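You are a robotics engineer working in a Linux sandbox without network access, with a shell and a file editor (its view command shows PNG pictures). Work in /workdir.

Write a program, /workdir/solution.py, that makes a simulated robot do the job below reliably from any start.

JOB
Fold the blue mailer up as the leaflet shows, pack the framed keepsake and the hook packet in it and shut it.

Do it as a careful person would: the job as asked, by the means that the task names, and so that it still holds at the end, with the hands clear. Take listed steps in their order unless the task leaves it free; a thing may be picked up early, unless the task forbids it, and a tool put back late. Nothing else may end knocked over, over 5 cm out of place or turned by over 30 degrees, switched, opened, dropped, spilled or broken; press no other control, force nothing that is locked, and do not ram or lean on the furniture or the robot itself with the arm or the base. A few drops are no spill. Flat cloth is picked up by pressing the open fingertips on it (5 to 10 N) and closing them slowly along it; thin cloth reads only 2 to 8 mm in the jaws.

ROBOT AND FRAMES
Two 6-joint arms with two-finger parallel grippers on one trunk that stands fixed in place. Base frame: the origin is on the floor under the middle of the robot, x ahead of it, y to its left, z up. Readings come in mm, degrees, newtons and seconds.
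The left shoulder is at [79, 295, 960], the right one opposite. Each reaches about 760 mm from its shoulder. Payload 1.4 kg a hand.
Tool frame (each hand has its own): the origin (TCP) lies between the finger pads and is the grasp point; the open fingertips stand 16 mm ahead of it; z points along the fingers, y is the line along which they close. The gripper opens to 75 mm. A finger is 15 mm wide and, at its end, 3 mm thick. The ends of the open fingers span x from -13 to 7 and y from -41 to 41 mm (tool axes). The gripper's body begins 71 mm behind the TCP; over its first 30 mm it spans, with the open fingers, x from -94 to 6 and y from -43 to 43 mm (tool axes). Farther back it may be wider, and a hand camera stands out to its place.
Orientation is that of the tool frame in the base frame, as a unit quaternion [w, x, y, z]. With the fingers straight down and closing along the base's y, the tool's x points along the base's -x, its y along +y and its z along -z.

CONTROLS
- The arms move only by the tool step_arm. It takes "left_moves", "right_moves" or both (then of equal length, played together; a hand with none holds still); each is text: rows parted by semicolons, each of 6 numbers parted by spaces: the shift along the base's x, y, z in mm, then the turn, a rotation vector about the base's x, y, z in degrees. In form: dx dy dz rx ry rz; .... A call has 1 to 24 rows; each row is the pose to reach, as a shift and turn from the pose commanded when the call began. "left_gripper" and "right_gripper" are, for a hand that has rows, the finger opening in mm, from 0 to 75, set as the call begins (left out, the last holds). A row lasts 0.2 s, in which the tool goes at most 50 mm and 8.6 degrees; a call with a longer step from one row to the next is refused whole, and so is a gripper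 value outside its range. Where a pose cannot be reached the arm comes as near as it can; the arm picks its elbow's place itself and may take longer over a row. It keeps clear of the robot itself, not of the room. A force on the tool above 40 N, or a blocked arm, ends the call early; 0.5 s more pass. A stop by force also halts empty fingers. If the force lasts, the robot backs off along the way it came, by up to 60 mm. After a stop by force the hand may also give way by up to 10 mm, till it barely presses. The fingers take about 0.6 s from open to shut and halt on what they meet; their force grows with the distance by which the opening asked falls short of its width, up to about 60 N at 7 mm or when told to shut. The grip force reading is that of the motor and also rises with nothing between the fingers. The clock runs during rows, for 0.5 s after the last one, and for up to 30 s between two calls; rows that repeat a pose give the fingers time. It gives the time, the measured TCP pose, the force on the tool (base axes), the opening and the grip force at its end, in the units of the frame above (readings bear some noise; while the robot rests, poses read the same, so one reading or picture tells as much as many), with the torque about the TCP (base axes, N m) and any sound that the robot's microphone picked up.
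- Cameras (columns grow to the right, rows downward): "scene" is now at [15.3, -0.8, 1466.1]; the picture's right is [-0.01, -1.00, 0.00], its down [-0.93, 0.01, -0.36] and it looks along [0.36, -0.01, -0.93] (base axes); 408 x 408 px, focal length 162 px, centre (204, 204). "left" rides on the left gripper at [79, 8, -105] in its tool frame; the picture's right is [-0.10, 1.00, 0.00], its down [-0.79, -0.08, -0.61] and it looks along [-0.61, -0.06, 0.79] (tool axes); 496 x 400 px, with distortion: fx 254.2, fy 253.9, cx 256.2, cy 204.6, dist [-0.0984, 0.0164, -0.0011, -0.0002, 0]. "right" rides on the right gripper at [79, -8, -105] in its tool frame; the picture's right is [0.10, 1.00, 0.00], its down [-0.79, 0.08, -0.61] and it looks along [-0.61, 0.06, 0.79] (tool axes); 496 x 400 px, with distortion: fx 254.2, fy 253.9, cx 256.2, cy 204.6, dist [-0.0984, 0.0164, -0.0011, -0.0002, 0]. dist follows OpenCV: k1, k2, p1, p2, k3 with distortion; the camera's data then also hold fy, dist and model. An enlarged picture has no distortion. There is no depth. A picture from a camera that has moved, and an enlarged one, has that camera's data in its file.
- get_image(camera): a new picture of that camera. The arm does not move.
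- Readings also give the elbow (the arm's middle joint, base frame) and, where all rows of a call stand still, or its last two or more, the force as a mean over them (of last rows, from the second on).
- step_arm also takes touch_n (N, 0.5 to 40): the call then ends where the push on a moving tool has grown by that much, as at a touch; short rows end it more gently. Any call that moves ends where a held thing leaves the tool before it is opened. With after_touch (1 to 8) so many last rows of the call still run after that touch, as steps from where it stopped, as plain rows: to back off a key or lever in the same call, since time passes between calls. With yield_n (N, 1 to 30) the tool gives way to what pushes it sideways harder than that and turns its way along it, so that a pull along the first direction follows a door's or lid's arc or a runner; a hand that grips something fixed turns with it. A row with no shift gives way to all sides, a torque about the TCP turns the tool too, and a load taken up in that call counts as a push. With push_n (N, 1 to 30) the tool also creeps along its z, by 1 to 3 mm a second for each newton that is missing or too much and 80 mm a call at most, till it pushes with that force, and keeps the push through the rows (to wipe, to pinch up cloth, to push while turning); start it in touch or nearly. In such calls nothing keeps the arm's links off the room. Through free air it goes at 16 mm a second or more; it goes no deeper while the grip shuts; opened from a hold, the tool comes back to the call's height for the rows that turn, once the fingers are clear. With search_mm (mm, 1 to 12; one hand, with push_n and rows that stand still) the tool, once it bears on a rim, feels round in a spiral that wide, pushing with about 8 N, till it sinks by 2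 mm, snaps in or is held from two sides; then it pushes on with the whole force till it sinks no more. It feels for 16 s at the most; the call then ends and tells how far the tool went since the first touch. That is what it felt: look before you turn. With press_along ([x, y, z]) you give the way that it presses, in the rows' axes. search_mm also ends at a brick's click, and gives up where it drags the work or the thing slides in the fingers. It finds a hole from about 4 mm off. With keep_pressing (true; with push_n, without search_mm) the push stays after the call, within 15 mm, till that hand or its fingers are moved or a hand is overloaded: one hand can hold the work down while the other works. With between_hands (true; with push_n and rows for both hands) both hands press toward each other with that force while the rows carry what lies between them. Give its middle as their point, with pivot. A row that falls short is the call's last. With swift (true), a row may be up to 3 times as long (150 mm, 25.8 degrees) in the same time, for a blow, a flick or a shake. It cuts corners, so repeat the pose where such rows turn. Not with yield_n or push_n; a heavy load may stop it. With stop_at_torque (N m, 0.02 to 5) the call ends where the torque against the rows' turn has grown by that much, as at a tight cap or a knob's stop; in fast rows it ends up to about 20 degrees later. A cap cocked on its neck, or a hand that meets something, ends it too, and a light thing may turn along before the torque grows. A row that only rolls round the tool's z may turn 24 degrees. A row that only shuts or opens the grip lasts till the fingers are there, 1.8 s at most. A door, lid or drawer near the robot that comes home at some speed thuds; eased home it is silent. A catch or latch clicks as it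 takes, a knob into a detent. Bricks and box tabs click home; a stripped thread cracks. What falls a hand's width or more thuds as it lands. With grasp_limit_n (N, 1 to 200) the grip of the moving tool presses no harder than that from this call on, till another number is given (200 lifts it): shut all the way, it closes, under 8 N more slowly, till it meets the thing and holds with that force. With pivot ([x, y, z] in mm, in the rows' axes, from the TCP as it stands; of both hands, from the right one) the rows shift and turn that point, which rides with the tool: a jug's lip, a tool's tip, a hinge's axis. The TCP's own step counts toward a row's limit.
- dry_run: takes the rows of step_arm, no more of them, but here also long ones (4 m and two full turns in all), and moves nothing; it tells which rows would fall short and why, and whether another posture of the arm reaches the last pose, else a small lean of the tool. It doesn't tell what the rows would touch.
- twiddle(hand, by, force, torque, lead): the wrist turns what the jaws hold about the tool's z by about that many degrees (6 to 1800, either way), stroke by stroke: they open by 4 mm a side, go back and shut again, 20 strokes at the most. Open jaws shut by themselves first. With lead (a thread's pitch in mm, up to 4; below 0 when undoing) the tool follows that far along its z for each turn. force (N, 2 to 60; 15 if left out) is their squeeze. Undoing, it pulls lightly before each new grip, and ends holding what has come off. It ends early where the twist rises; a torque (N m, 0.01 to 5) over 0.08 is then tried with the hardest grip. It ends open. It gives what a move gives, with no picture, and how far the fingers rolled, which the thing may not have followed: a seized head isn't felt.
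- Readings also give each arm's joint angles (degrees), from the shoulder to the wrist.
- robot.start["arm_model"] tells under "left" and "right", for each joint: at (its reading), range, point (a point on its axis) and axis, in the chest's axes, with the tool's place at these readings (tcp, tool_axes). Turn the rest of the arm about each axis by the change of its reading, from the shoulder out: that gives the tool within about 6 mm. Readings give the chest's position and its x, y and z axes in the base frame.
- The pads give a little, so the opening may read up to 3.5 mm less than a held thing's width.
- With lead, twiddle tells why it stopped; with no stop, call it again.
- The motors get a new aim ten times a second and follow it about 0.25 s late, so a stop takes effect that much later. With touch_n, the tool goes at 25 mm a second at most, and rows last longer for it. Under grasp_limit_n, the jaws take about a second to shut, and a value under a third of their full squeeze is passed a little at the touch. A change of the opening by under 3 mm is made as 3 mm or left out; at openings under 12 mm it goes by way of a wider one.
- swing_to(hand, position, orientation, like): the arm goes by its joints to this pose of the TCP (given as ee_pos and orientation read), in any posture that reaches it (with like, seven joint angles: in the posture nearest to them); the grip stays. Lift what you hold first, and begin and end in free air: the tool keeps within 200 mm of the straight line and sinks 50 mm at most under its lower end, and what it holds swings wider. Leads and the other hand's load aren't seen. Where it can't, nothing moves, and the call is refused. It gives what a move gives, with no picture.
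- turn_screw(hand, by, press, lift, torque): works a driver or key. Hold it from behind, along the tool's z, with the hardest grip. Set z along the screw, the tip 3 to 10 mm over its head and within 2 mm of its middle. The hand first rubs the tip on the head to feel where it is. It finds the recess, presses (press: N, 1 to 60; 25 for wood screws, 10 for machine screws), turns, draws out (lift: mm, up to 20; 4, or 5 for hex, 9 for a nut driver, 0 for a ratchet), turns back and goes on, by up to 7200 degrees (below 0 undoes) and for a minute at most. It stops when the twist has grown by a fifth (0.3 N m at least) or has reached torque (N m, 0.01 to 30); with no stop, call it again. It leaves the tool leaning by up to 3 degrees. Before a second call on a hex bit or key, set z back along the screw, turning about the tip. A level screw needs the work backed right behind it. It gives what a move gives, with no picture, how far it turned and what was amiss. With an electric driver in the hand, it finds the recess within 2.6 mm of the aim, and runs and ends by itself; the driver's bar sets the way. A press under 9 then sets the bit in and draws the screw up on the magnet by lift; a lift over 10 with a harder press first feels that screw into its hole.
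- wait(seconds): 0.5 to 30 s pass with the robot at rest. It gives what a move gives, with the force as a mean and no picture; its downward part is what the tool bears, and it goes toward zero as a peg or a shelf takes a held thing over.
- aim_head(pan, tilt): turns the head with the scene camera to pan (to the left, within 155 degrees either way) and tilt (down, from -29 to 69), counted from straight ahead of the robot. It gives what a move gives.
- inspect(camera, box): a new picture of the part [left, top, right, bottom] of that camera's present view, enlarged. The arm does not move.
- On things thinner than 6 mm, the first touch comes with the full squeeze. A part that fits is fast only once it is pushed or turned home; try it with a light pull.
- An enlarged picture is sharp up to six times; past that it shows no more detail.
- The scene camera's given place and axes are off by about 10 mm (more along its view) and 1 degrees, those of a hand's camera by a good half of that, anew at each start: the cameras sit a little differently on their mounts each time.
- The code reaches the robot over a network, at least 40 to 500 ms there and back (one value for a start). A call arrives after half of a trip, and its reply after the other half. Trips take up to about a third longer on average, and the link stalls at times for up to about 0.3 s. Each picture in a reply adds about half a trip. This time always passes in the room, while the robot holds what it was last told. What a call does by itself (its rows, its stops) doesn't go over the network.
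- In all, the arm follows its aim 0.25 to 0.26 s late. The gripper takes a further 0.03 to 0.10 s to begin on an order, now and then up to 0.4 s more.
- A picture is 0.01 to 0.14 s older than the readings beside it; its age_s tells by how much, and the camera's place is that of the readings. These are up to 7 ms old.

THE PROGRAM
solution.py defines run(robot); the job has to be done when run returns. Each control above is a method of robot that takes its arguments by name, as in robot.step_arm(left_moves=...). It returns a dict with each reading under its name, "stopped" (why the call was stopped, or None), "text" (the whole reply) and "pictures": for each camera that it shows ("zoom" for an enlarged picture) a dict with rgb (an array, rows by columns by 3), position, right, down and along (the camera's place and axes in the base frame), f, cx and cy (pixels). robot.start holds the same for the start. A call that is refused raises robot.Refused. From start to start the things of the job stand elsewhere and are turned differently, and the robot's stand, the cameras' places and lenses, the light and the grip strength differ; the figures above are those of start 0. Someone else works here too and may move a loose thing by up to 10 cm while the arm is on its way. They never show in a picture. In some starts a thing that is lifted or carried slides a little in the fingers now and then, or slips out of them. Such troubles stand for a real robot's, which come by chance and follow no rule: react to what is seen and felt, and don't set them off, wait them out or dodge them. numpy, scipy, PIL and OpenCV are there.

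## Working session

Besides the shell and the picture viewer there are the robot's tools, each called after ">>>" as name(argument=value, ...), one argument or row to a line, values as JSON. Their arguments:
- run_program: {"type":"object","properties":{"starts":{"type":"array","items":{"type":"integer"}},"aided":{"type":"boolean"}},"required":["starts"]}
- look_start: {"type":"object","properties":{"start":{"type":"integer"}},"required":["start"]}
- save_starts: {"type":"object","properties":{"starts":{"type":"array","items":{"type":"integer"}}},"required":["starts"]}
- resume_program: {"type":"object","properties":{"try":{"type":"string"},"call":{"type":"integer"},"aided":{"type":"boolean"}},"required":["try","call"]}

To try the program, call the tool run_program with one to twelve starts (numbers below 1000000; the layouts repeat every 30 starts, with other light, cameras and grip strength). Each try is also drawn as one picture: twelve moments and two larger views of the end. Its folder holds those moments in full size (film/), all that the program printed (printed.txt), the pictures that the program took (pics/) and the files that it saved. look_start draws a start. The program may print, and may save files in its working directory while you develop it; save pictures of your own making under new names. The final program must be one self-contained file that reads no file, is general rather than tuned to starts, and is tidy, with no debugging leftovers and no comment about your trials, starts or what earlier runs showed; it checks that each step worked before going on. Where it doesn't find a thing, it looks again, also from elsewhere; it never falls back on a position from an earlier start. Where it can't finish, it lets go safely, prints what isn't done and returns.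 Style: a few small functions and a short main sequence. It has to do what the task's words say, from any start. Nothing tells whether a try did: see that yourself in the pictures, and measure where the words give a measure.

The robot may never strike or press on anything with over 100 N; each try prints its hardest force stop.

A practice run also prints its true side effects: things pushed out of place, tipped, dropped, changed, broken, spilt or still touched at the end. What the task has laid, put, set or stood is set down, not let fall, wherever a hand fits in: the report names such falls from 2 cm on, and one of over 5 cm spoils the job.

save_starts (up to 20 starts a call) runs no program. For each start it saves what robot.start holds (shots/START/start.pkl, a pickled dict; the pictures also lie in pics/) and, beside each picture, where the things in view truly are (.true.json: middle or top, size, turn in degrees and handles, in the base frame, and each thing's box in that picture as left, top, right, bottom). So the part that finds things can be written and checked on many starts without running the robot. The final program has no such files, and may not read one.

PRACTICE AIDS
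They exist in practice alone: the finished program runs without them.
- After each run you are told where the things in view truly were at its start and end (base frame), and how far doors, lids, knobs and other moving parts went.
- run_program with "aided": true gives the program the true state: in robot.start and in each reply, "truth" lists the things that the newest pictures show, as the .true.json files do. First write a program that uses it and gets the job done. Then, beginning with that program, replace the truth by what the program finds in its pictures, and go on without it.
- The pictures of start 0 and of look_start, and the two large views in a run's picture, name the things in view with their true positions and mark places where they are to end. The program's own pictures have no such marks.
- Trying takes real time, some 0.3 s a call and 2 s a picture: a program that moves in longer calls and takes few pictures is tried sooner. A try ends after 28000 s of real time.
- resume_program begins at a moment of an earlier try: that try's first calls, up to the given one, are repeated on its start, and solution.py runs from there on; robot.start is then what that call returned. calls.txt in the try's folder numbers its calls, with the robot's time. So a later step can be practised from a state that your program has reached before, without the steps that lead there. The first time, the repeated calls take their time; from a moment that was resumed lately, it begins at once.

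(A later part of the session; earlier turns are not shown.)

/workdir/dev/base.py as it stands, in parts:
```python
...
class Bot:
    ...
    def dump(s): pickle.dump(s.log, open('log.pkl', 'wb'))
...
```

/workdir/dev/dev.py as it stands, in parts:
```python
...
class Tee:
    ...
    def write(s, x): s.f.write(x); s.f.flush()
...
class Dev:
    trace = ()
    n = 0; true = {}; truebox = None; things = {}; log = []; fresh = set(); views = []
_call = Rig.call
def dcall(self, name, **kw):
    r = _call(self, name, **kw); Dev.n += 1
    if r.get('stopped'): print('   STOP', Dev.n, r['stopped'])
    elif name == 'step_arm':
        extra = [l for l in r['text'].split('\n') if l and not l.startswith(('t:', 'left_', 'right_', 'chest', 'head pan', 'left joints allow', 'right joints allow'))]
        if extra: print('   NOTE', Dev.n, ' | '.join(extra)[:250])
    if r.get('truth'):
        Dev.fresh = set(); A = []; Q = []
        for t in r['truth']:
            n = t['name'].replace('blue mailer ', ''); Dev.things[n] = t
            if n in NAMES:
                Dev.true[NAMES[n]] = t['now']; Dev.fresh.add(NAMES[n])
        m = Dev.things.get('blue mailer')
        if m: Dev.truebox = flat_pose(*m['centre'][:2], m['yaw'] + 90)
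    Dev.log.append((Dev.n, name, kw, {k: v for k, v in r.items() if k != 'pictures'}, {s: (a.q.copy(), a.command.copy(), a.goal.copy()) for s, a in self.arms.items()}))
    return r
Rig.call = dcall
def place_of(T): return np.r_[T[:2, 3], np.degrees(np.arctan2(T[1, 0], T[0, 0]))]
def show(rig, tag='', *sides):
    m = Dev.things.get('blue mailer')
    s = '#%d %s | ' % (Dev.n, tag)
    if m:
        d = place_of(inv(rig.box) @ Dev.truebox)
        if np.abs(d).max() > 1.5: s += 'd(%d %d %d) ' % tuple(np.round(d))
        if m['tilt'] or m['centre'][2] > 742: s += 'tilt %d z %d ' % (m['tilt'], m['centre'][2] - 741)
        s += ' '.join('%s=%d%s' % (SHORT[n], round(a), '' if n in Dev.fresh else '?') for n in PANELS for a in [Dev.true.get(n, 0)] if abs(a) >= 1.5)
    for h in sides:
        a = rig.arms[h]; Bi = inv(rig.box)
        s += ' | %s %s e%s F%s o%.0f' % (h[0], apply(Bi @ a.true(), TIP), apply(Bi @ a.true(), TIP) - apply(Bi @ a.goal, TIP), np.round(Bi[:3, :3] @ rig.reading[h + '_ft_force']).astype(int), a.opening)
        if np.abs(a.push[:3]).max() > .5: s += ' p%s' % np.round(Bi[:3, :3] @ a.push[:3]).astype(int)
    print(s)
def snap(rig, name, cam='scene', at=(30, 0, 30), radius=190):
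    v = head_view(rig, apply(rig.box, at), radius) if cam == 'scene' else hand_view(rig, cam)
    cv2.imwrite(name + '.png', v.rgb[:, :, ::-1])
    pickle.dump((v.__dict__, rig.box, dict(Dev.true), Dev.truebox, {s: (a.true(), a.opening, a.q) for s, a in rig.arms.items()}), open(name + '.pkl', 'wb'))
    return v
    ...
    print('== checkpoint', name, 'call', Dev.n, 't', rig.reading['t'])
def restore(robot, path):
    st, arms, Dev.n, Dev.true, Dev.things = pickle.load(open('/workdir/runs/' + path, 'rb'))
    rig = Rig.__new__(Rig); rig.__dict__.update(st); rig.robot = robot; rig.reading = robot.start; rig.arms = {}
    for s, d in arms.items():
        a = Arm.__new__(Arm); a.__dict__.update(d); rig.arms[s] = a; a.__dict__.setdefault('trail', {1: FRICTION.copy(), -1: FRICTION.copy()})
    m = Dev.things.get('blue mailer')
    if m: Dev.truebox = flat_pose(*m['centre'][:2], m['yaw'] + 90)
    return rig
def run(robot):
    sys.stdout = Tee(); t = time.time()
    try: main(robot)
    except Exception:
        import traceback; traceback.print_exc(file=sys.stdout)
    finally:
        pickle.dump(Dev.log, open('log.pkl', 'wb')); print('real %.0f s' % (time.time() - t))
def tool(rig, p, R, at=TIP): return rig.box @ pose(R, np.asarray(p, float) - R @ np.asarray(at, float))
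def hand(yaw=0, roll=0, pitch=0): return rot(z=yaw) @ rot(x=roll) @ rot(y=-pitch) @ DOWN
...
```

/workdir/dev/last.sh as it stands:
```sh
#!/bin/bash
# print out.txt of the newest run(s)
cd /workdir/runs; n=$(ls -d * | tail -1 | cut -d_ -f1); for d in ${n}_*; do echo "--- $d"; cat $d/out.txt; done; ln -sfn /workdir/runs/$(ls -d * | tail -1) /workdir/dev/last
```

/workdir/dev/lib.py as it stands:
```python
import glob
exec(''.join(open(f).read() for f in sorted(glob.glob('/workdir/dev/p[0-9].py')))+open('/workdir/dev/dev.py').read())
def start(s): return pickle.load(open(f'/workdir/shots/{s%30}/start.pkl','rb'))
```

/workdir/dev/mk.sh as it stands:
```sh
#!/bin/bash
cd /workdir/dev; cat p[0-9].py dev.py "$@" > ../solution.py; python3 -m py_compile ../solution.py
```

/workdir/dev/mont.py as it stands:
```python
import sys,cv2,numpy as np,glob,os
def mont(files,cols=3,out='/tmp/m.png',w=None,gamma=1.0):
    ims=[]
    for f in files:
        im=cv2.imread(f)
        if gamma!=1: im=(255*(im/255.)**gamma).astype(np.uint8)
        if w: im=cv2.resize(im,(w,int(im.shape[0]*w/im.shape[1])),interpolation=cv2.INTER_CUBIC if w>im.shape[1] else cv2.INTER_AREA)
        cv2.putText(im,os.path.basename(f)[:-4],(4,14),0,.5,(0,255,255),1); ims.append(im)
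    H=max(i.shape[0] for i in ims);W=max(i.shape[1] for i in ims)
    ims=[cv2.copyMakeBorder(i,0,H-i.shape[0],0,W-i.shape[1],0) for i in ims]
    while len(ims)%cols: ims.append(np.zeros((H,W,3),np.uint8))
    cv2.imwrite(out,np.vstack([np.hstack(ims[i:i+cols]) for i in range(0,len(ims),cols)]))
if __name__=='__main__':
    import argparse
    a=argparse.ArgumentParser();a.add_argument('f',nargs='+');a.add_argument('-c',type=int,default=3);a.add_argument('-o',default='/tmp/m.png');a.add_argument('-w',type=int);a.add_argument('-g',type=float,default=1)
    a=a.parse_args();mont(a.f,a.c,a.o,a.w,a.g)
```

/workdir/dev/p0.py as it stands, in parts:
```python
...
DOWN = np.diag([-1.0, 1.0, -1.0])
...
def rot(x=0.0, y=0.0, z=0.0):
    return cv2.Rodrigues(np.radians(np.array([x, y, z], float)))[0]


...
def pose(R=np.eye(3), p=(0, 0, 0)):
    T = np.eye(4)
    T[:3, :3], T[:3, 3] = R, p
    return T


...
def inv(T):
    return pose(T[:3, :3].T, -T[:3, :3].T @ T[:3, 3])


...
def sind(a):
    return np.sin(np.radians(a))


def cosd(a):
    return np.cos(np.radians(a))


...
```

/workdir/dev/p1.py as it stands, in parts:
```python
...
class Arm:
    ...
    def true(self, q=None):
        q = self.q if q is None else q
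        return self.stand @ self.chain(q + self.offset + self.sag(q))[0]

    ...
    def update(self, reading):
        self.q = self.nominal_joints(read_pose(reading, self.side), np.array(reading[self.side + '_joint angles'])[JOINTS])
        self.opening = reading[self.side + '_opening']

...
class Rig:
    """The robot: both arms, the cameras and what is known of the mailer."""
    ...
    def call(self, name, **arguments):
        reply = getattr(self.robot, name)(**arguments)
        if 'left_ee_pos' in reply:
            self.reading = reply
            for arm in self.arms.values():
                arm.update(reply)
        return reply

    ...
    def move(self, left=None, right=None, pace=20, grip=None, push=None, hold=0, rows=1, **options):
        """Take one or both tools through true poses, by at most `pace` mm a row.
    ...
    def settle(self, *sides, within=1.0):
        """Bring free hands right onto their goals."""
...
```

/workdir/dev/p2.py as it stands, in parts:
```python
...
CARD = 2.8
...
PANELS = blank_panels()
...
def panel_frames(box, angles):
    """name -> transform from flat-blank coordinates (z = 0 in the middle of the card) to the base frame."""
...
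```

```bash
cd /workdir/dev; ./last.sh
```

```text
--- 019_start6
#68 land | d(2 -4 -1)  | r [-91.8 -46.7   4.6] e[-1.2 -2.1  1.9] F[ 0 -1  8] o75 p[ 0  0 -3]
#69 press | d(2 -4 -1)  | r [-94.1 -53.3   1.3] e[-3.5 -8.7 -2.4] F[-1  1 21] o75 p[  0   0 -25]
#70 squeeze 12 | d(2 -4 -1)  | r [-90.3 -52.8  -1.8] e[-3.8 -8.2 -5.7] F[-7 -3 27] o68 p[  0   0 -25]
#71 tilt 10 ff 16 | d(2 -4 -1) F=14 | r [-90.6 -53.8   5.6] e[-3.8 -9.2 -5.6] F[-3 -1 27] o67 p[  0   0 -25]
#72 tilt 30 ff 17 | d(2 -4 -1) F=35 | r [-84.3 -48.9  19.8] e[-2.6 -4.4 -1.9] F[ 0  0 26] o57 p[  0   0 -25]
#73 tilt 50 ff 17 | d(2 -4 -1) F=55 | r [-74.6 -47.7  26.4] e[-4.2 -3.1  0.1] F[-3 -1 27] o57 p[  0   0 -25]
#74 opened | d(2 -4 -1) F=23 | r [-80.2 -45.2  34.8] e[-4.7 -0.6  2.4] F[ 7  2 10] o72 p[  0   0 -12]
#75 upright | d(2 -4 -1) F=17 | r [-103.   -51.     5.1] e[-12.5  -6.5  -0.2] F[ 0  0 22] o73 p[  0   0 -25]
#76 squeeze 16 | d(2 -4 -1) F=15 | r [-95.9 -53.    0.3] e[-9.4 -8.5 -5. ] F[-4 -2 27] o57 p[  0   0 -25]
#77 tilt 15 ff 16 | d(2 -4 -1) F=31 | r [-89.6 -49.4  11.5] e[-8.9 -4.8 -1.1] F[-2  0 27] o57 p[  0   0 -25]
#78 tilt 30 ff 13 | d(2 -4 -1) F=46 | r [-82.9 -46.6  19.9] e[-5.6 -2.1  0.8] F[-4 -1 27] o56 p[  0   0 -25]
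#79 tilt 40 ff 12 | d(2 -4 -1) F=56 | r [-78.2 -46.2  23.3] e[-4.4 -1.6  0.6] F[-3 -1 27] o56 p[  0   0 -25]
#80 opened | d(2 -4 -1) F=25 | r [-85.1 -44.4  31.2] e[-4.8  0.1  3. ] F[4 3 9] o72 p[  0   0 -12]
#81 upright | d(2 -4 -1) F=20 | r [-102.7  -50.5    4.6] e[-12.2  -5.9  -0.7] F[-1 -1 23] o73 p[  0   0 -25]
#82 squeeze 18 | d(1 -4 -1) F=20 | r [-95.9 -52.7   0.1] e[-9.4 -8.2 -5.3] F[-2  0 28] o56 p[  0   0 -25]
#83 tilt 15 ff 17 | d(1 -4 -1) F=36 | r [-89.5 -49.1  10.7] e[-9.1 -4.5 -1.8] F[-3 -1 28] o56 p[  0   0 -25]
#84 tilt 30 ff 13 | d(1 -4 -1) F=51 | r [-82.3 -46.   19.8] e[-5.5 -1.4  0.9] F[-3  0 27] o55 p[  0   0 -25]
#85 opened | d(1 -4 -1) F=24 | r [-90.6 -44.4  25.8] e[-6.3  0.2  2.6] F[ 4  3 10] o72 p[  0   0 -12]
#86 upright | d(1 -4 -1) F=23 | r [-101.9  -51.     4.3] e[-11.4  -6.5  -1. ] F[ 1  0 23] o73 p[  0   0 -25]
#88 pinch 0 | d(17 -1 -1) F=87 | r [-49.5 -41.3  43.6] e[12.   3.3 27. ] F[-6 -7 23] o2 p[ 0  0 -4]
#89 rel | d(41 0 0) F=33
#90 pinch 0 | d(29 7 -2) F=84 | r [-40.8 -34.5  40.2] e[20.7 10.1 23.6] F[ 0 -1 10] o2 p[ 0  0 -4]
#91 held | d(29 7 -2) F=84
#92 rel | d(32 7 -1) F=47
#94 pinch 20 | d(17 13 -1) F=107 | r [-42.1 -40.2  23.6] e[13.8  4.3  8. ] F[-5 -3  9] o2 p[ 0  0 -4]
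#96 rel | d(19 13 -1) F=56
#98 pinch 35 | d(11 15 0) F=122 | r [-43.1 -42.8  16.9] e[8.9 1.8 3.3] F[-5 -3  8] o2 p[ 0  0 -4]
#100 rel | d(15 14 0) F=64
#101 10s | d(15 14 0) F=64
real 178 s
```

```bash
cd /workdir/dev; python3 - <<'E'
s=open('dev.py').read()
s=s.replace("""    return r
Rig.call = dcall""","""    Dev.states[Dev.n] = pickle.dumps(({k: v for k, v in self.__dict__.items() if k not in ('robot', 'arms', 'reading', 'head_view')}, {s: a.__dict__ for s, a in self.arms.items()}, Dev.n, Dev.true, Dev.things))
    Dev.head = self.head_view
    return r
Rig.call = dcall""").replace("    trace = ()\n","    trace = (); states = {}; head = None\n")
s=s.replace("""def restore(robot, path):
    st, arms, Dev.n, Dev.true, Dev.things = pickle.load(open('/workdir/runs/' + path, 'rb'))
""","""def restore(robot, path, call=None):
    if call is None: st, arms, Dev.n, Dev.true, Dev.things = pickle.load(open('/workdir/runs/' + path, 'rb'))
    else:
        Dev.states, head = pickle.load(open('/workdir/runs/' + path + '/states.pkl', 'rb')); Dev.states = {k: v for k, v in Dev.states.items() if k <= call}
        st, arms, Dev.n, Dev.true, Dev.things = pickle.loads(Dev.states[call]); st['head_view'] = head
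""")
s=s.replace("pickle.dump(Dev.log, open('log.pkl', 'wb'));","pickle.dump(Dev.log, open('log.pkl', 'wb')); pickle.dump((Dev.states, Dev.head), open('states.pkl', 'wb'));")
open('dev.py','w').write(s)
E
cat > e13.py <<'E'
def main(robot):
    rig=restore(robot,'009_start6/ck_cal.pkl'); side='right'; arm=rig.arms[side]
    n,_,_,_,A=[l for l in pickle.load(open('/workdir/runs/019_start6/log.pkl','rb')) if l[0]==98][0]; Dev.n=n
    arm.q,arm.command,arm.goal=A[side]; arm.push=np.array([0,0,-4.,0,0,0])
    Q=lambda t:tool(rig,np.array([-61.5+14*sind(t),-50,14*cosd(t)]),hand(90,t,25),(5,0,16))
    for hold in (1,1,2,3):
        for i in range(hold): rig.call('wait',seconds=30)
        show(rig,'held %d'%(30*hold),side)
        rig.move(right=Q(0),push={side:(0,0,-2)})
        rig.move(right=Q(0),grip={side:60},hold=4); show(rig,'rel')
        if hold==3: break
        rig.move(right=Q(0),grip={side:0},grasp_limit_n=60,push={side:(0,0,-4)},hold=4)
        rig.move(right=Q(35),push={side:(0,0,-4)},hold=2)
    rig.call('wait',seconds=30); show(rig,'30s')
E
./mk.sh e13.py
```

```text
(no output)
```

>>> resume_program(
  try="019_start6",
  call=98,
  aided=true,
)

```text
start 6: the program ran to its end; ended at 462 s after 22 calls; force stops 0; side effects: none; picture: runs/020_start6/film.png
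truly, at the start (base frame, mm): blue mailer middle [372.0, 51.0, 741.0], turned -91.0 degrees; framed keepsake middle [372.0, -333.0, 754.0], turned 138.0 degrees; blue mailer inside top [376.0, 51.0, 743.0], turned -91.0 degrees; hook packet middle [447.0, -260.0, 754.0], turned 129.0 degrees; goods board middle [404.0, -302.0, 743.0], turned 134.0 degrees; blue mailer right inner wall middle [369.0, -150.0, 741.0], turned to 0.0 degrees (shut 90.0, open 0.0); blue mailer front wall middle [280.0, 52.0, 741.0], turned to 0.0 degrees (shut 90.0, open 0.0); blue mailer right wall top middle [370.0, -117.0, 741.0], turned to 0.0 degrees (shut 90.0, open 0.0); blue mailer left front ear middle [283.0, 179.0, 741.0], turned to -0.0 degrees (shut 90.0, open 0.0); blue mailer right outer wall middle [370.0, -83.0, 741.0], turned to 0.0 degrees (shut 90.0, open 0.0); blue mailer right front ear middle [280.0, -75.0, 741.0], turned to -0.0 degrees (shut 90.0, open 0.0); blue mailer left outer wall middle [373.0, 185.0, 741.0], turned to 0.0 degrees (shut 90.0, open 0.0); blue mailer right back ear middle [461.0, -78.0, 741.0], turned to 0.0 degrees (shut 90.0, open 0.0); blue mailer left wall top middle [374.0, 219.0, 741.0], turned to 0.0 degrees (shut 90.0, open 0.0); blue mailer back wall middle [464.0, 50.0, 741.0], turned to -0.0 degrees (shut 90.0, open 0.0); blue mailer left inner wall middle [374.0, 252.0, 741.0], turned to 0.0 degrees (shut 90.0, open 0.0)
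truly, at the end (base frame, mm): blue mailer middle [372.0, 72.0, 742.0], turned -91.0 degrees; blue mailer inside top [376.0, 72.0, 743.0], turned -91.0 degrees; blue mailer right front ear middle [299.0, -54.0, 770.0], turned to -0.3 degrees (shut 90.0, open 0.0); blue mailer front wall middle [302.0, 73.0, 771.0], turned to 73.9 degrees (shut 90.0, open 0.0); blue mailer right outer wall middle [369.0, -62.0, 742.0], turned to 0.7 degrees (shut 90.0, open 0.0); blue mailer right inner wall middle [368.0, -129.0, 743.0], turned to -0.0 degrees (shut 90.0, open 0.0); blue mailer right back ear middle [460.0, -57.0, 742.0], turned to 1.0 degrees (shut 90.0, open 0.0); blue mailer back wall middle [464.0, 70.0, 742.0], turned to 0.0 degrees (shut 90.0, open 0.0); blue mailer left front ear middle [305.0, 200.0, 770.0], turned to 0.0 degrees (shut 90.0, open 0.0); blue mailer left outer wall middle [375.0, 206.0, 742.0], turned to -0.0 degrees (shut 90.0, open 0.0); blue mailer right lid wing middle [553.0, -47.0, 742.0], turned to 1.0 degrees (shut 90.0, open 0.0); blue mailer left wall top middle [375.0, 240.0, 741.0], turned to 0.0 degrees (shut 90.0, open 0.0); blue mailer left back ear middle [465.0, 197.0, 742.0], turned to 0.2 degrees (shut 90.0, open 0.0); blue mailer lid middle [554.0, 68.0, 742.0], turned to 0.1 degrees (shut 90.0, open 0.0); blue mailer left inner wall middle [376.0, 273.0, 742.0], turned to 0.0 degrees (shut 90.0, open 0.0); blue mailer left lid wing middle [558.0, 183.0, 742.0], turned to 0.2 degrees (shut 90.0, open 0.0)
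truly, parts that move: blue mailer right inner wall turns from 90 (shut) to 0 (open) degrees: 0 at the start, 0 to 0 on the way, -0 at the end; blue mailer front wall turns from 90 (shut) to 0 (open) degrees: 0 at the start, 0 to 124.9 on the way, 73.9 at the end; blue mailer right wall top turns from 90 (shut) to 0 (open) degrees: 0 at the start, 0 to 0 on the way, -0 at the end; blue mailer left front ear turns from 90 (shut) to 0 (open) degrees: -0 at the start, -0 to -0 on the way, 0 at the end; blue mailer right outer wall turns from 90 (shut) to 0 (open) degrees: 0 at the start, 0 to 0.9 on the way, 0.7 at the end; blue mailer right front ear turns from 90 (shut) to 0 (open) degrees: -0 at the start, -0.4 to 0.2 on the way, -0.3 at the end; blue mailer left outer wall turns from 90 (shut) to 0 (open) degrees: 0 at the start, 0 to 0.2 on the way, -0 at the end; blue mailer right back ear turns from 90 (shut) to 0 (open) degrees: 0 at the start, 0 to 1.2 on the way, 1 at the end
```

```bash
cd /workdir/dev; ./last.sh
```

```text
--- 020_start6
#99 held 30 | d(10 15 0) F=123 | r [-43.1 -42.6  16.8] e[8.9 2.  3.2] F[-6 -4  7] o2 p[ 0  0 -4]
#101 rel | d(10 14 -1) F=72
#104 held 30 | d(9 22 0) F=122 | r [-49.5 -47.5   9.3] e[ 2.5 -2.9 -4.3] F[-7 -3  5] o2 p[ 0  0 -4]
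#106 rel | d(-3 16 -1) F=72
#110 held 60 | d(-1 18 0) F=125 | r [-54.8 -44.7  13.1] e[-2.8 -0.2 -0.4] F[-8 -3  5] o2 p[ 0  0 -4]
#112 rel | d(1 15 -1) F=74
#117 held 90 | d(1 18 -1) F=125 | r [-54.3 -47.2  12.5] e[-2.3 -2.7 -1. ] F[-8 -4  5] o2 p[ 0  0 -4]
#119 rel | d(2 17 -1) F=74
#120 30s | d(2 17 -1) F=74
real 471 s
```

```bash
cd /workdir/dev; cat > p5.py <<'E'


# ---------------------------------------------------------------- working on a crease

APEX = 5.0   # tool x of the fingertips' foremost corner


class Crease:
    """A hand at work on one crease.  Places are (out, up): along the unfolded flap and off its inner face."""

    def __init__(self, rig, side, name, along, length, flip=False):
        self.rig, self.side, self.arm, self.name = rig, side, rig.arms[side], name
        self.parent, at, axis, _ = PANELS[name]
        self.length, self.sign = length, -1 if flip else 1
        self.local = pose(np.array([(*axis, 0), (-axis[1], axis[0], 0), (0, 0, 1)], float).T, (*(at + along * np.abs(axis)), 0))

    def frame(self, **angles):
        return panel_frames(self.rig.box, {**self.rig.angles, **angles})[self.parent] @ self.local

    def tool(self, place, tilt, pitch, finger=0.0, **angles):
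        """The tool pose with a point between the fingertips, `finger` mm toward the outer one, at a place.

        Tilt leans the hand over the parent panel, pitch leans it toward its camera.
        """
        R = rot(x=tilt) @ rot(z=90 - 90 * self.sign) @ rot(y=-pitch) @ DOWN
        return self.frame(**angles) @ pose(R, (0, *place) - R @ (APEX, self.sign * finger, 16))

    def pressing(self, force, opening=0.0):
        """Force and moment for pressing the inner fingertip on the table."""
        force = np.array([0, 0, -force])
        return {self.side: np.r_[force, np.cross(-self.frame()[:3, 1] * opening / 2, force)]}

    def move(self, way, opening=None, **options):
        return self.rig.move(grip=None if opening is None else {self.side: opening}, **{self.side: way}, **options)

    def prise(self, pitch, press, squeeze, tilts):
        """Lever a flat flap up by its edge with one finger, while the other presses beside the crease."""
        wide = min(self.length + 14, 74)
        foot = np.array([self.length + 6 - wide, CARD / 2])

        def at(tilt, opening, height=0.0):
            return self.tool(foot + (0, height), tilt, pitch, -opening / 2)

        self.move([at(-2.5, wide, 110), at(-2.5, wide, 8)], wide, pace=40)
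        self.rig.settle(self.side)
        self.move(at(-2.5, wide, -1), push=self.pressing(4), pace=4)
        self.move(at(-2.5, wide), push=self.pressing(press), rows=4)
        self.move(at(-2.5, wide - 6), 0, push=self.pressing(press), grasp_limit_n=squeeze, hold=5)
        for tilt in tilts:
            if self.arm.opening < self.length - 15:
                break
            self.move(at(tilt, self.arm.opening), push=self.pressing(press, self.arm.opening), hold=12 * (tilt == tilts[-1]))
        held = self.arm.opening > self.length - 15
        self.move(at(tilt, wide), wide, push=self.pressing(8, wide), grasp_limit_n=200, hold=1)
        self.move(at(tilt, wide, 12))
        return held

    def edge(self, angle, short=0.0):
        return (self.length - short) * np.array([cosd(angle), sind(angle)])

    def take(self, rest, tilt, pitch, depth, grip):
        """Close the fingers on a flap that stands `rest` degrees open, which turns it into line with them."""
        def at(angle, opening):
            return self.tool(self.edge(angle) - depth * np.array([-sind(tilt), cosd(tilt)]), tilt, pitch, opening / 2)

        wide = min(74, depth / np.tan(np.radians(rest - tilt)) + 20)
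        outside = self.tool(self.edge(rest) + (8, 0) - depth * np.array([-sind(tilt), cosd(tilt)]), tilt, pitch, wide / 2)
        self.move([self.tool(self.edge(rest) + (25, 25), tilt, pitch, wide / 2), outside], wide, pace=25)
        for opening in (45, 30, 18, 10):
            if opening < wide - 12:
                self.move(at(tilt + np.degrees(np.arctan2(depth, opening - CARD)), opening), opening, push=self.pressing(3), rows=2)
        self.move(at(tilt + 90, CARD), 0, push=self.pressing(3), grasp_limit_n=grip, hold=4)
E
cat >> dev.py <<'E'
def sync(rig):
    if not hasattr(rig, 'gauge'): rig.gauge = inv(Dev.truebox) @ rig.box
    rig.box = Dev.truebox @ rig.gauge
    rig.angles.update({n: a for n, a in Dev.true.items()})
E
python3 - <<'E'
s=open('/workdir/dev/dev.py').read()
s=s.replace("d = place_of(inv(rig.box) @ Dev.truebox)","d = place_of(inv(rig.box) @ Dev.truebox @ getattr(rig, 'gauge', np.eye(4)))")
open('/workdir/dev/dev.py','w').write(s)
E
cat > e14.py <<'E'
def main(robot):
    rig=restore(robot,'009_start6/ck_cal.pkl'); sync(rig); Dev.trace=('right',)
    c=Crease(rig,'right','front',-40,60)
    c.prise(30,25,18,(10,30,48))
    c.take(26,0,30,24,60)
    Q=lambda a:c.tool(c.edge(a,24),a-90,32)
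    c.move([Q(105),Q(120)],push=c.pressing(5))
    c.move([Q(135),Q(148)],push=c.pressing(5),hold=2); snap(rig,'s0')
    rig.call('wait',seconds=9); show(rig,'held')
    c.move([Q(120),Q(90)],push=c.pressing(2))
    c.move(Q(90),30,grasp_limit_n=200,hold=1); c.move(c.tool((0,110),0,30)); sync(rig)
    H=lambda z,v=-20:tool(rig,(-10,v,z),hand(0,0,30),(5,0,16))
    rig.move(right=H(130,-200),grip={'right':75},pace=40)
    Dev.trace=('left',)
    c=Crease(rig,'left','left back ear',86,57)
    c.prise(20,15,9,(10,30,42)); sync(rig)
    c.take(23,-35,15,24,20); snap(rig,'s1')
    print(Dev.n)
E
./mk.sh e14.py
```

```text
(no output)
```

>>> resume_program(
  try="009_start6",
  call=64,
  aided=true,
)

```text
start 6: the program ran to its end; ended at 189 s after 44 calls; force stops 0; side effects: none; picture: runs/021_start6/film.png
truly, at the start (base frame, mm): blue mailer middle [372.0, 51.0, 741.0], turned -91.0 degrees; framed keepsake middle [372.0, -333.0, 754.0], turned 138.0 degrees; blue mailer inside top [376.0, 51.0, 743.0], turned -91.0 degrees; hook packet middle [447.0, -260.0, 754.0], turned 129.0 degrees; goods board middle [404.0, -302.0, 743.0], turned 134.0 degrees; blue mailer right inner wall middle [369.0, -150.0, 741.0], turned to 0.0 degrees (shut 90.0, open 0.0); blue mailer front wall middle [280.0, 52.0, 741.0], turned to 0.0 degrees (shut 90.0, open 0.0); blue mailer right wall top middle [370.0, -117.0, 741.0], turned to 0.0 degrees (shut 90.0, open 0.0); blue mailer left front ear middle [283.0, 179.0, 741.0], turned to -0.0 degrees (shut 90.0, open 0.0); blue mailer right outer wall middle [370.0, -83.0, 741.0], turned to 0.0 degrees (shut 90.0, open 0.0); blue mailer right front ear middle [280.0, -75.0, 741.0], turned to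 -0.0 degrees (shut 90.0, open 0.0); blue mailer left outer wall middle [373.0, 185.0, 741.0], turned to 0.0 degrees (shut 90.0, open 0.0); blue mailer right back ear middle [461.0, -78.0, 741.0], turned to 0.0 degrees (shut 90.0, open 0.0); blue mailer left wall top middle [374.0, 219.0, 741.0], turned to 0.0 degrees (shut 90.0, open 0.0); blue mailer back wall middle [464.0, 50.0, 741.0], turned to -0.0 degrees (shut 90.0, open 0.0); blue mailer left inner wall middle [374.0, 252.0, 741.0], turned to 0.0 degrees (shut 90.0, open 0.0)
truly, at the end (base frame, mm): blue mailer middle [371.0, 53.0, 742.0], turned -92.0 degrees; framed keepsake middle [373.0, -334.0, 754.0], turned 138.0 degrees; blue mailer inside top [375.0, 53.0, 743.0], turned -92.0 degrees; hook packet middle [448.0, -261.0, 754.0], turned 129.0 degrees; blue mailer left back ear middle [467.0, 176.0, 744.0], turned to 5.3 degrees (shut 90.0, open 0.0); blue mailer left outer wall middle [377.0, 187.0, 742.0], turned to 0.0 degrees (shut 90.0, open 0.0); blue mailer left wall top middle [378.0, 221.0, 742.0], turned to 0.0 degrees (shut 90.0, open 0.0); blue mailer left inner wall middle [379.0, 254.0, 742.0], turned to 0.0 degrees (shut 90.0, open 0.0); blue mailer left lid wing middle [559.0, 160.0, 742.0], turned to 0.0 degrees (shut 90.0, open 0.0); blue mailer right front ear middle [300.0, -72.0, 770.0], turned to -1.2 degrees (shut 90.0, open 0.0); blue mailer right inner wall middle [363.0, -148.0, 742.0], turned to 0.0 degrees (shut 90.0, open 0.0); blue mailer back wall middle [463.0, 49.0, 742.0], turned to -0.0 degrees (shut 90.0, open 0.0); blue mailer left front ear middle [310.0, 183.0, 770.0], turned to -1.2 degrees (shut 90.0, open 0.0); blue mailer right wall top middle [365.0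, -115.0, 741.0], turned to 0.0 degrees (shut 90.0, open 0.0); blue mailer right outer wall middle [366.0, -81.0, 742.0], turned to -0.0 degrees (shut 90.0, open 0.0); blue mailer lid middle [554.0, 46.0, 741.0], turned to 0.0 degrees (shut 90.0, open 0.0)
truly, parts that move: blue mailer right inner wall turns from 90 (shut) to 0 (open) degrees: 0 at the start, 0 to 0 on the way, 0 at the end; blue mailer front wall turns from 90 (shut) to 0 (open) degrees: 0 at the start, 0 to 139.6 on the way, 82.7 at the end; blue mailer right wall top turns from 90 (shut) to 0 (open) degrees: 0 at the start, 0 to 0 on the way, 0 at the end; blue mailer left front ear turns from 90 (shut) to 0 (open) degrees: -0 at the start, -7 to -0 on the way, -1.2 at the end; blue mailer right outer wall turns from 90 (shut) to 0 (open) degrees: 0 at the start, 0 to 0.1 on the way, -0 at the end; blue mailer right front ear turns from 90 (shut) to 0 (open) degrees: -0 at the start, -7 to -0 on the way, -1.2 at the end; blue mailer left outer wall turns from 90 (shut) to 0 (open) degrees: 0 at the start, 0 to 0.1 on the way, 0 at the end; blue mailer right back ear turns from 90 (shut) to 0 (open) degrees: 0 at the start, 0 to 0.1 on the way, 0 at the end
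```

```bash
cd /workdir/dev; ./last.sh; python3 mont.py last/s0.png last/s1.png -c 2 -w 500 -g 0.7
```

```text
--- 021_start6
#65 . |  | r [-100.4  -45.4    7.1] e[ -9.8 -10.6  -5.1] F[ 1 -1  1] o75
#67 . |  | r [-90.4 -36.1  11.6] e[ 0.2 -1.3 -0.6] F[-3 -3  3] o75
#68 . |  | r [-90.8 -35.3  11.9] e[-0.2 -0.5 -0.3] F[ 0  0 -4] o75
#69 . |  | r [-93.  -37.1   5.2] e[-2.4 -2.3  2. ] F[-2 -5 10] o75 p[ 0  0 -4]
#70 . |  | r [-93.1 -43.8   1.7] e[-2.5 -9.  -2.5] F[-2 -1 20] o75 p[  0   0 -25]
#71 . |  | r [-91.3 -45.2  -2.4] e[ -3.7 -10.4  -6.8] F[-6 -4 28] o67 p[  0   0 -25]
#72 . | F=15 | r [-90.8 -46.2   5. ] e[ -4.9 -11.4  -6.5] F[-3 -1 27] o66 p[  0   0 -25]
#73 . | F=37 | r [-83.9 -40.8  20.9] e[-3.2 -6.  -1.1] F[-3  0 26] o59 p[  0   0 -25]
#74 . | F=54 | r [-75.7 -39.5  26.5] e[-4.7 -4.7 -0.3] F[-4 -2 28] o57 p[  0   0 -25]
#75 . | F=26 | r [-81.7 -36.5  35.6] e[-5.7 -1.6  3.3] F[7 1 5] o73 p[ 0  0 -8]
#76 . | F=26 | r [-80.1 -36.3  41.8] e[-4.1 -1.5 -2.5] F[ 1  0 -3] o74
#77 . | F=26 | r [-90.7 -31.4   8. ] e[-1.9  3.4  1.3] F[-1  0  2] o69
#78 . | d(5 0 0) F=27 | r [-87.8 -28.8  12.3] e[3.3 6.  2.2] F[ 3  4 -1] o45 p[ 0  0 -3]
#79 . | d(16 0 0) F=23 | r [-88.8 -33.3  19.7] e[ 2.7  1.5 -0.4] F[ 2  1 -1] o30 p[ 0  0 -3]
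#80 . | d(15 -1 1) F=31 | r [-88.2 -35.9  28.8] e[-3.6 -1.1 -2.3] F[-3  0 -1] o18 p[ 0  0 -3]
#81 . | d(25 0 1) tilt 2 z 2 F=43 B=2 | r [-73.9 -34.8  43.7] e[-0.1  0.   5.8] F[-5 -2  2] o11 p[ 0  0 -3]
#82 . | d(31 6 1) F=54 | r [-61.7 -30.6  46.2] e[-1.6  4.3  5.8] F[-7 -4  8] o7 p[ 0  0 -3]
#83 . | d(31 6 1) F=81 | r [-37.8 -29.5  56. ] e[ 4.1  5.4 20.7] F[-4 -2 15] o8 p[ 0  0 -5]
#84 . | d(1 6 -2) F=137 lfe=-3 rfe=-3 | r [-20.8 -26.8  38.7] e[ 7.4  8.1 16.6] F[-3 -4  9] o3 p[ 0  0 -5]
#86 held | d(1 6 -2) F=140 lfe=-7 rfe=-7
#87 . | d(1 6 -2) F=93 | r [-59.3 -26.4  56.5] e[ 2.2  8.5 16. ] F[2 0 6] o3 p[ 0  0 -2]
#88 . | d(1 6 -2) F=83 | r [-59.2 -34.4  41.7] e[2.3 0.5 1.1] F[ 0 -2  2] o30
#89 . | d(1 6 -2) F=83 | r [-57.3 -33.3 113.2] e[ 4.2  1.5 -1.2] F[ 1 -1 -3] o30
#90 . | F=83 | r [  -4.4 -197.5  131.5] e[ 0.4  2.5 -1.5] F[-4 -2  0] o74
#91 . | F=83? | l [ 83.1 129.3   6.5] e[-8.5  1.7 -4.8] F[1 0 1] o71
#93 . | F=83? | l [ 90.7 128.1   9.1] e[-0.9  0.6 -2.2] F[ 0  0 -4] o71
#94 . | F=83? | l [ 92.5 126.8  10.8] e[ 0.8 -0.7 -0.5] F[ 0  0 -3] o71
#95 . | F=83? | l [ 91.  127.9  11.1] e[-0.6  0.4 -0.2] F[ 6 -1 -4] o71
#96 . | F=83? | l [ 86.3 128.7   2.6] e[-5.3  1.1  0.3] F[0 0 6] o71 p[ 0  0 -4]
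#97 . | F=83? | l [ 85.4 129.5   1.9] e[-6.3  1.9 -1.4] F[ 0 -1 10] o71 p[  0   0 -15]
#98 . | d(0 3 0) F=83? | l [ 84.9 129.1   0.9] e[-6.7  4.5 -2.5] F[-4  2 16] o59 p[  0   0 -15]
#99 . | d(0 3 0) F=83? lbe=13 | l [ 84.9 127.7   7.7] e[-6.8  6.8 -2.3] F[-4  2 16] o59 p[  0   0 -15]
#100 . | d(0 2 0) F=83? lbe=7 | l [ 85.9 118.8  14.8] e[-5.8  2.3 -4.5] F[-3  3 15] o44 p[  0   0 -15]
#101 . | d(0 6 1) F=83? lbe=4 | l [ 85.3 104.6   3.8] e[ -6.4  -2.6 -15.4] F[0 0 9] o0 p[  0   0 -15]
#102 . | d(0 6 1) F=83? lbe=4 | l [ 86.7 129.5  31.1] e[-5.  12.5  3. ] F[ 6 -4  4] o71 p[ 0  0 -8]
#103 . | d(0 2 1) F=83? lbe=5 | l [ 91.4 120.   38.8] e[-0.2  3.  -1.3] F[ 0  1 -4] o71
#104 . | d(-1 -2 0) F=83? lbe=2 | l [ 89.7 137.5  16.6] e[-2.1  4.3  1.3] F[0 2 2] o35
#105 . | d(-1 -5 -1) F=83? | l [ 91.1 137.4   9.8] e[-0.7  5.1 -0.3] F[1 2 5] o18 p[ 0  0 -3]
#106 . | d(-2 -6 0) F=83? lbe=3 | l [ 85.2 132.7  11.6] e[-6.6  5.  -9.6] F[ 1  1 -4] o10 p[ 0  0 -3]
#107 . | d(-2 -6 0) F=83? lbe=5 | l [ 83.  121.2  21. ] e[-8.8  2.6 -9.5] F[ 6  1 -3] o0 p[ 0  0 -3]
108
real 128 s
```

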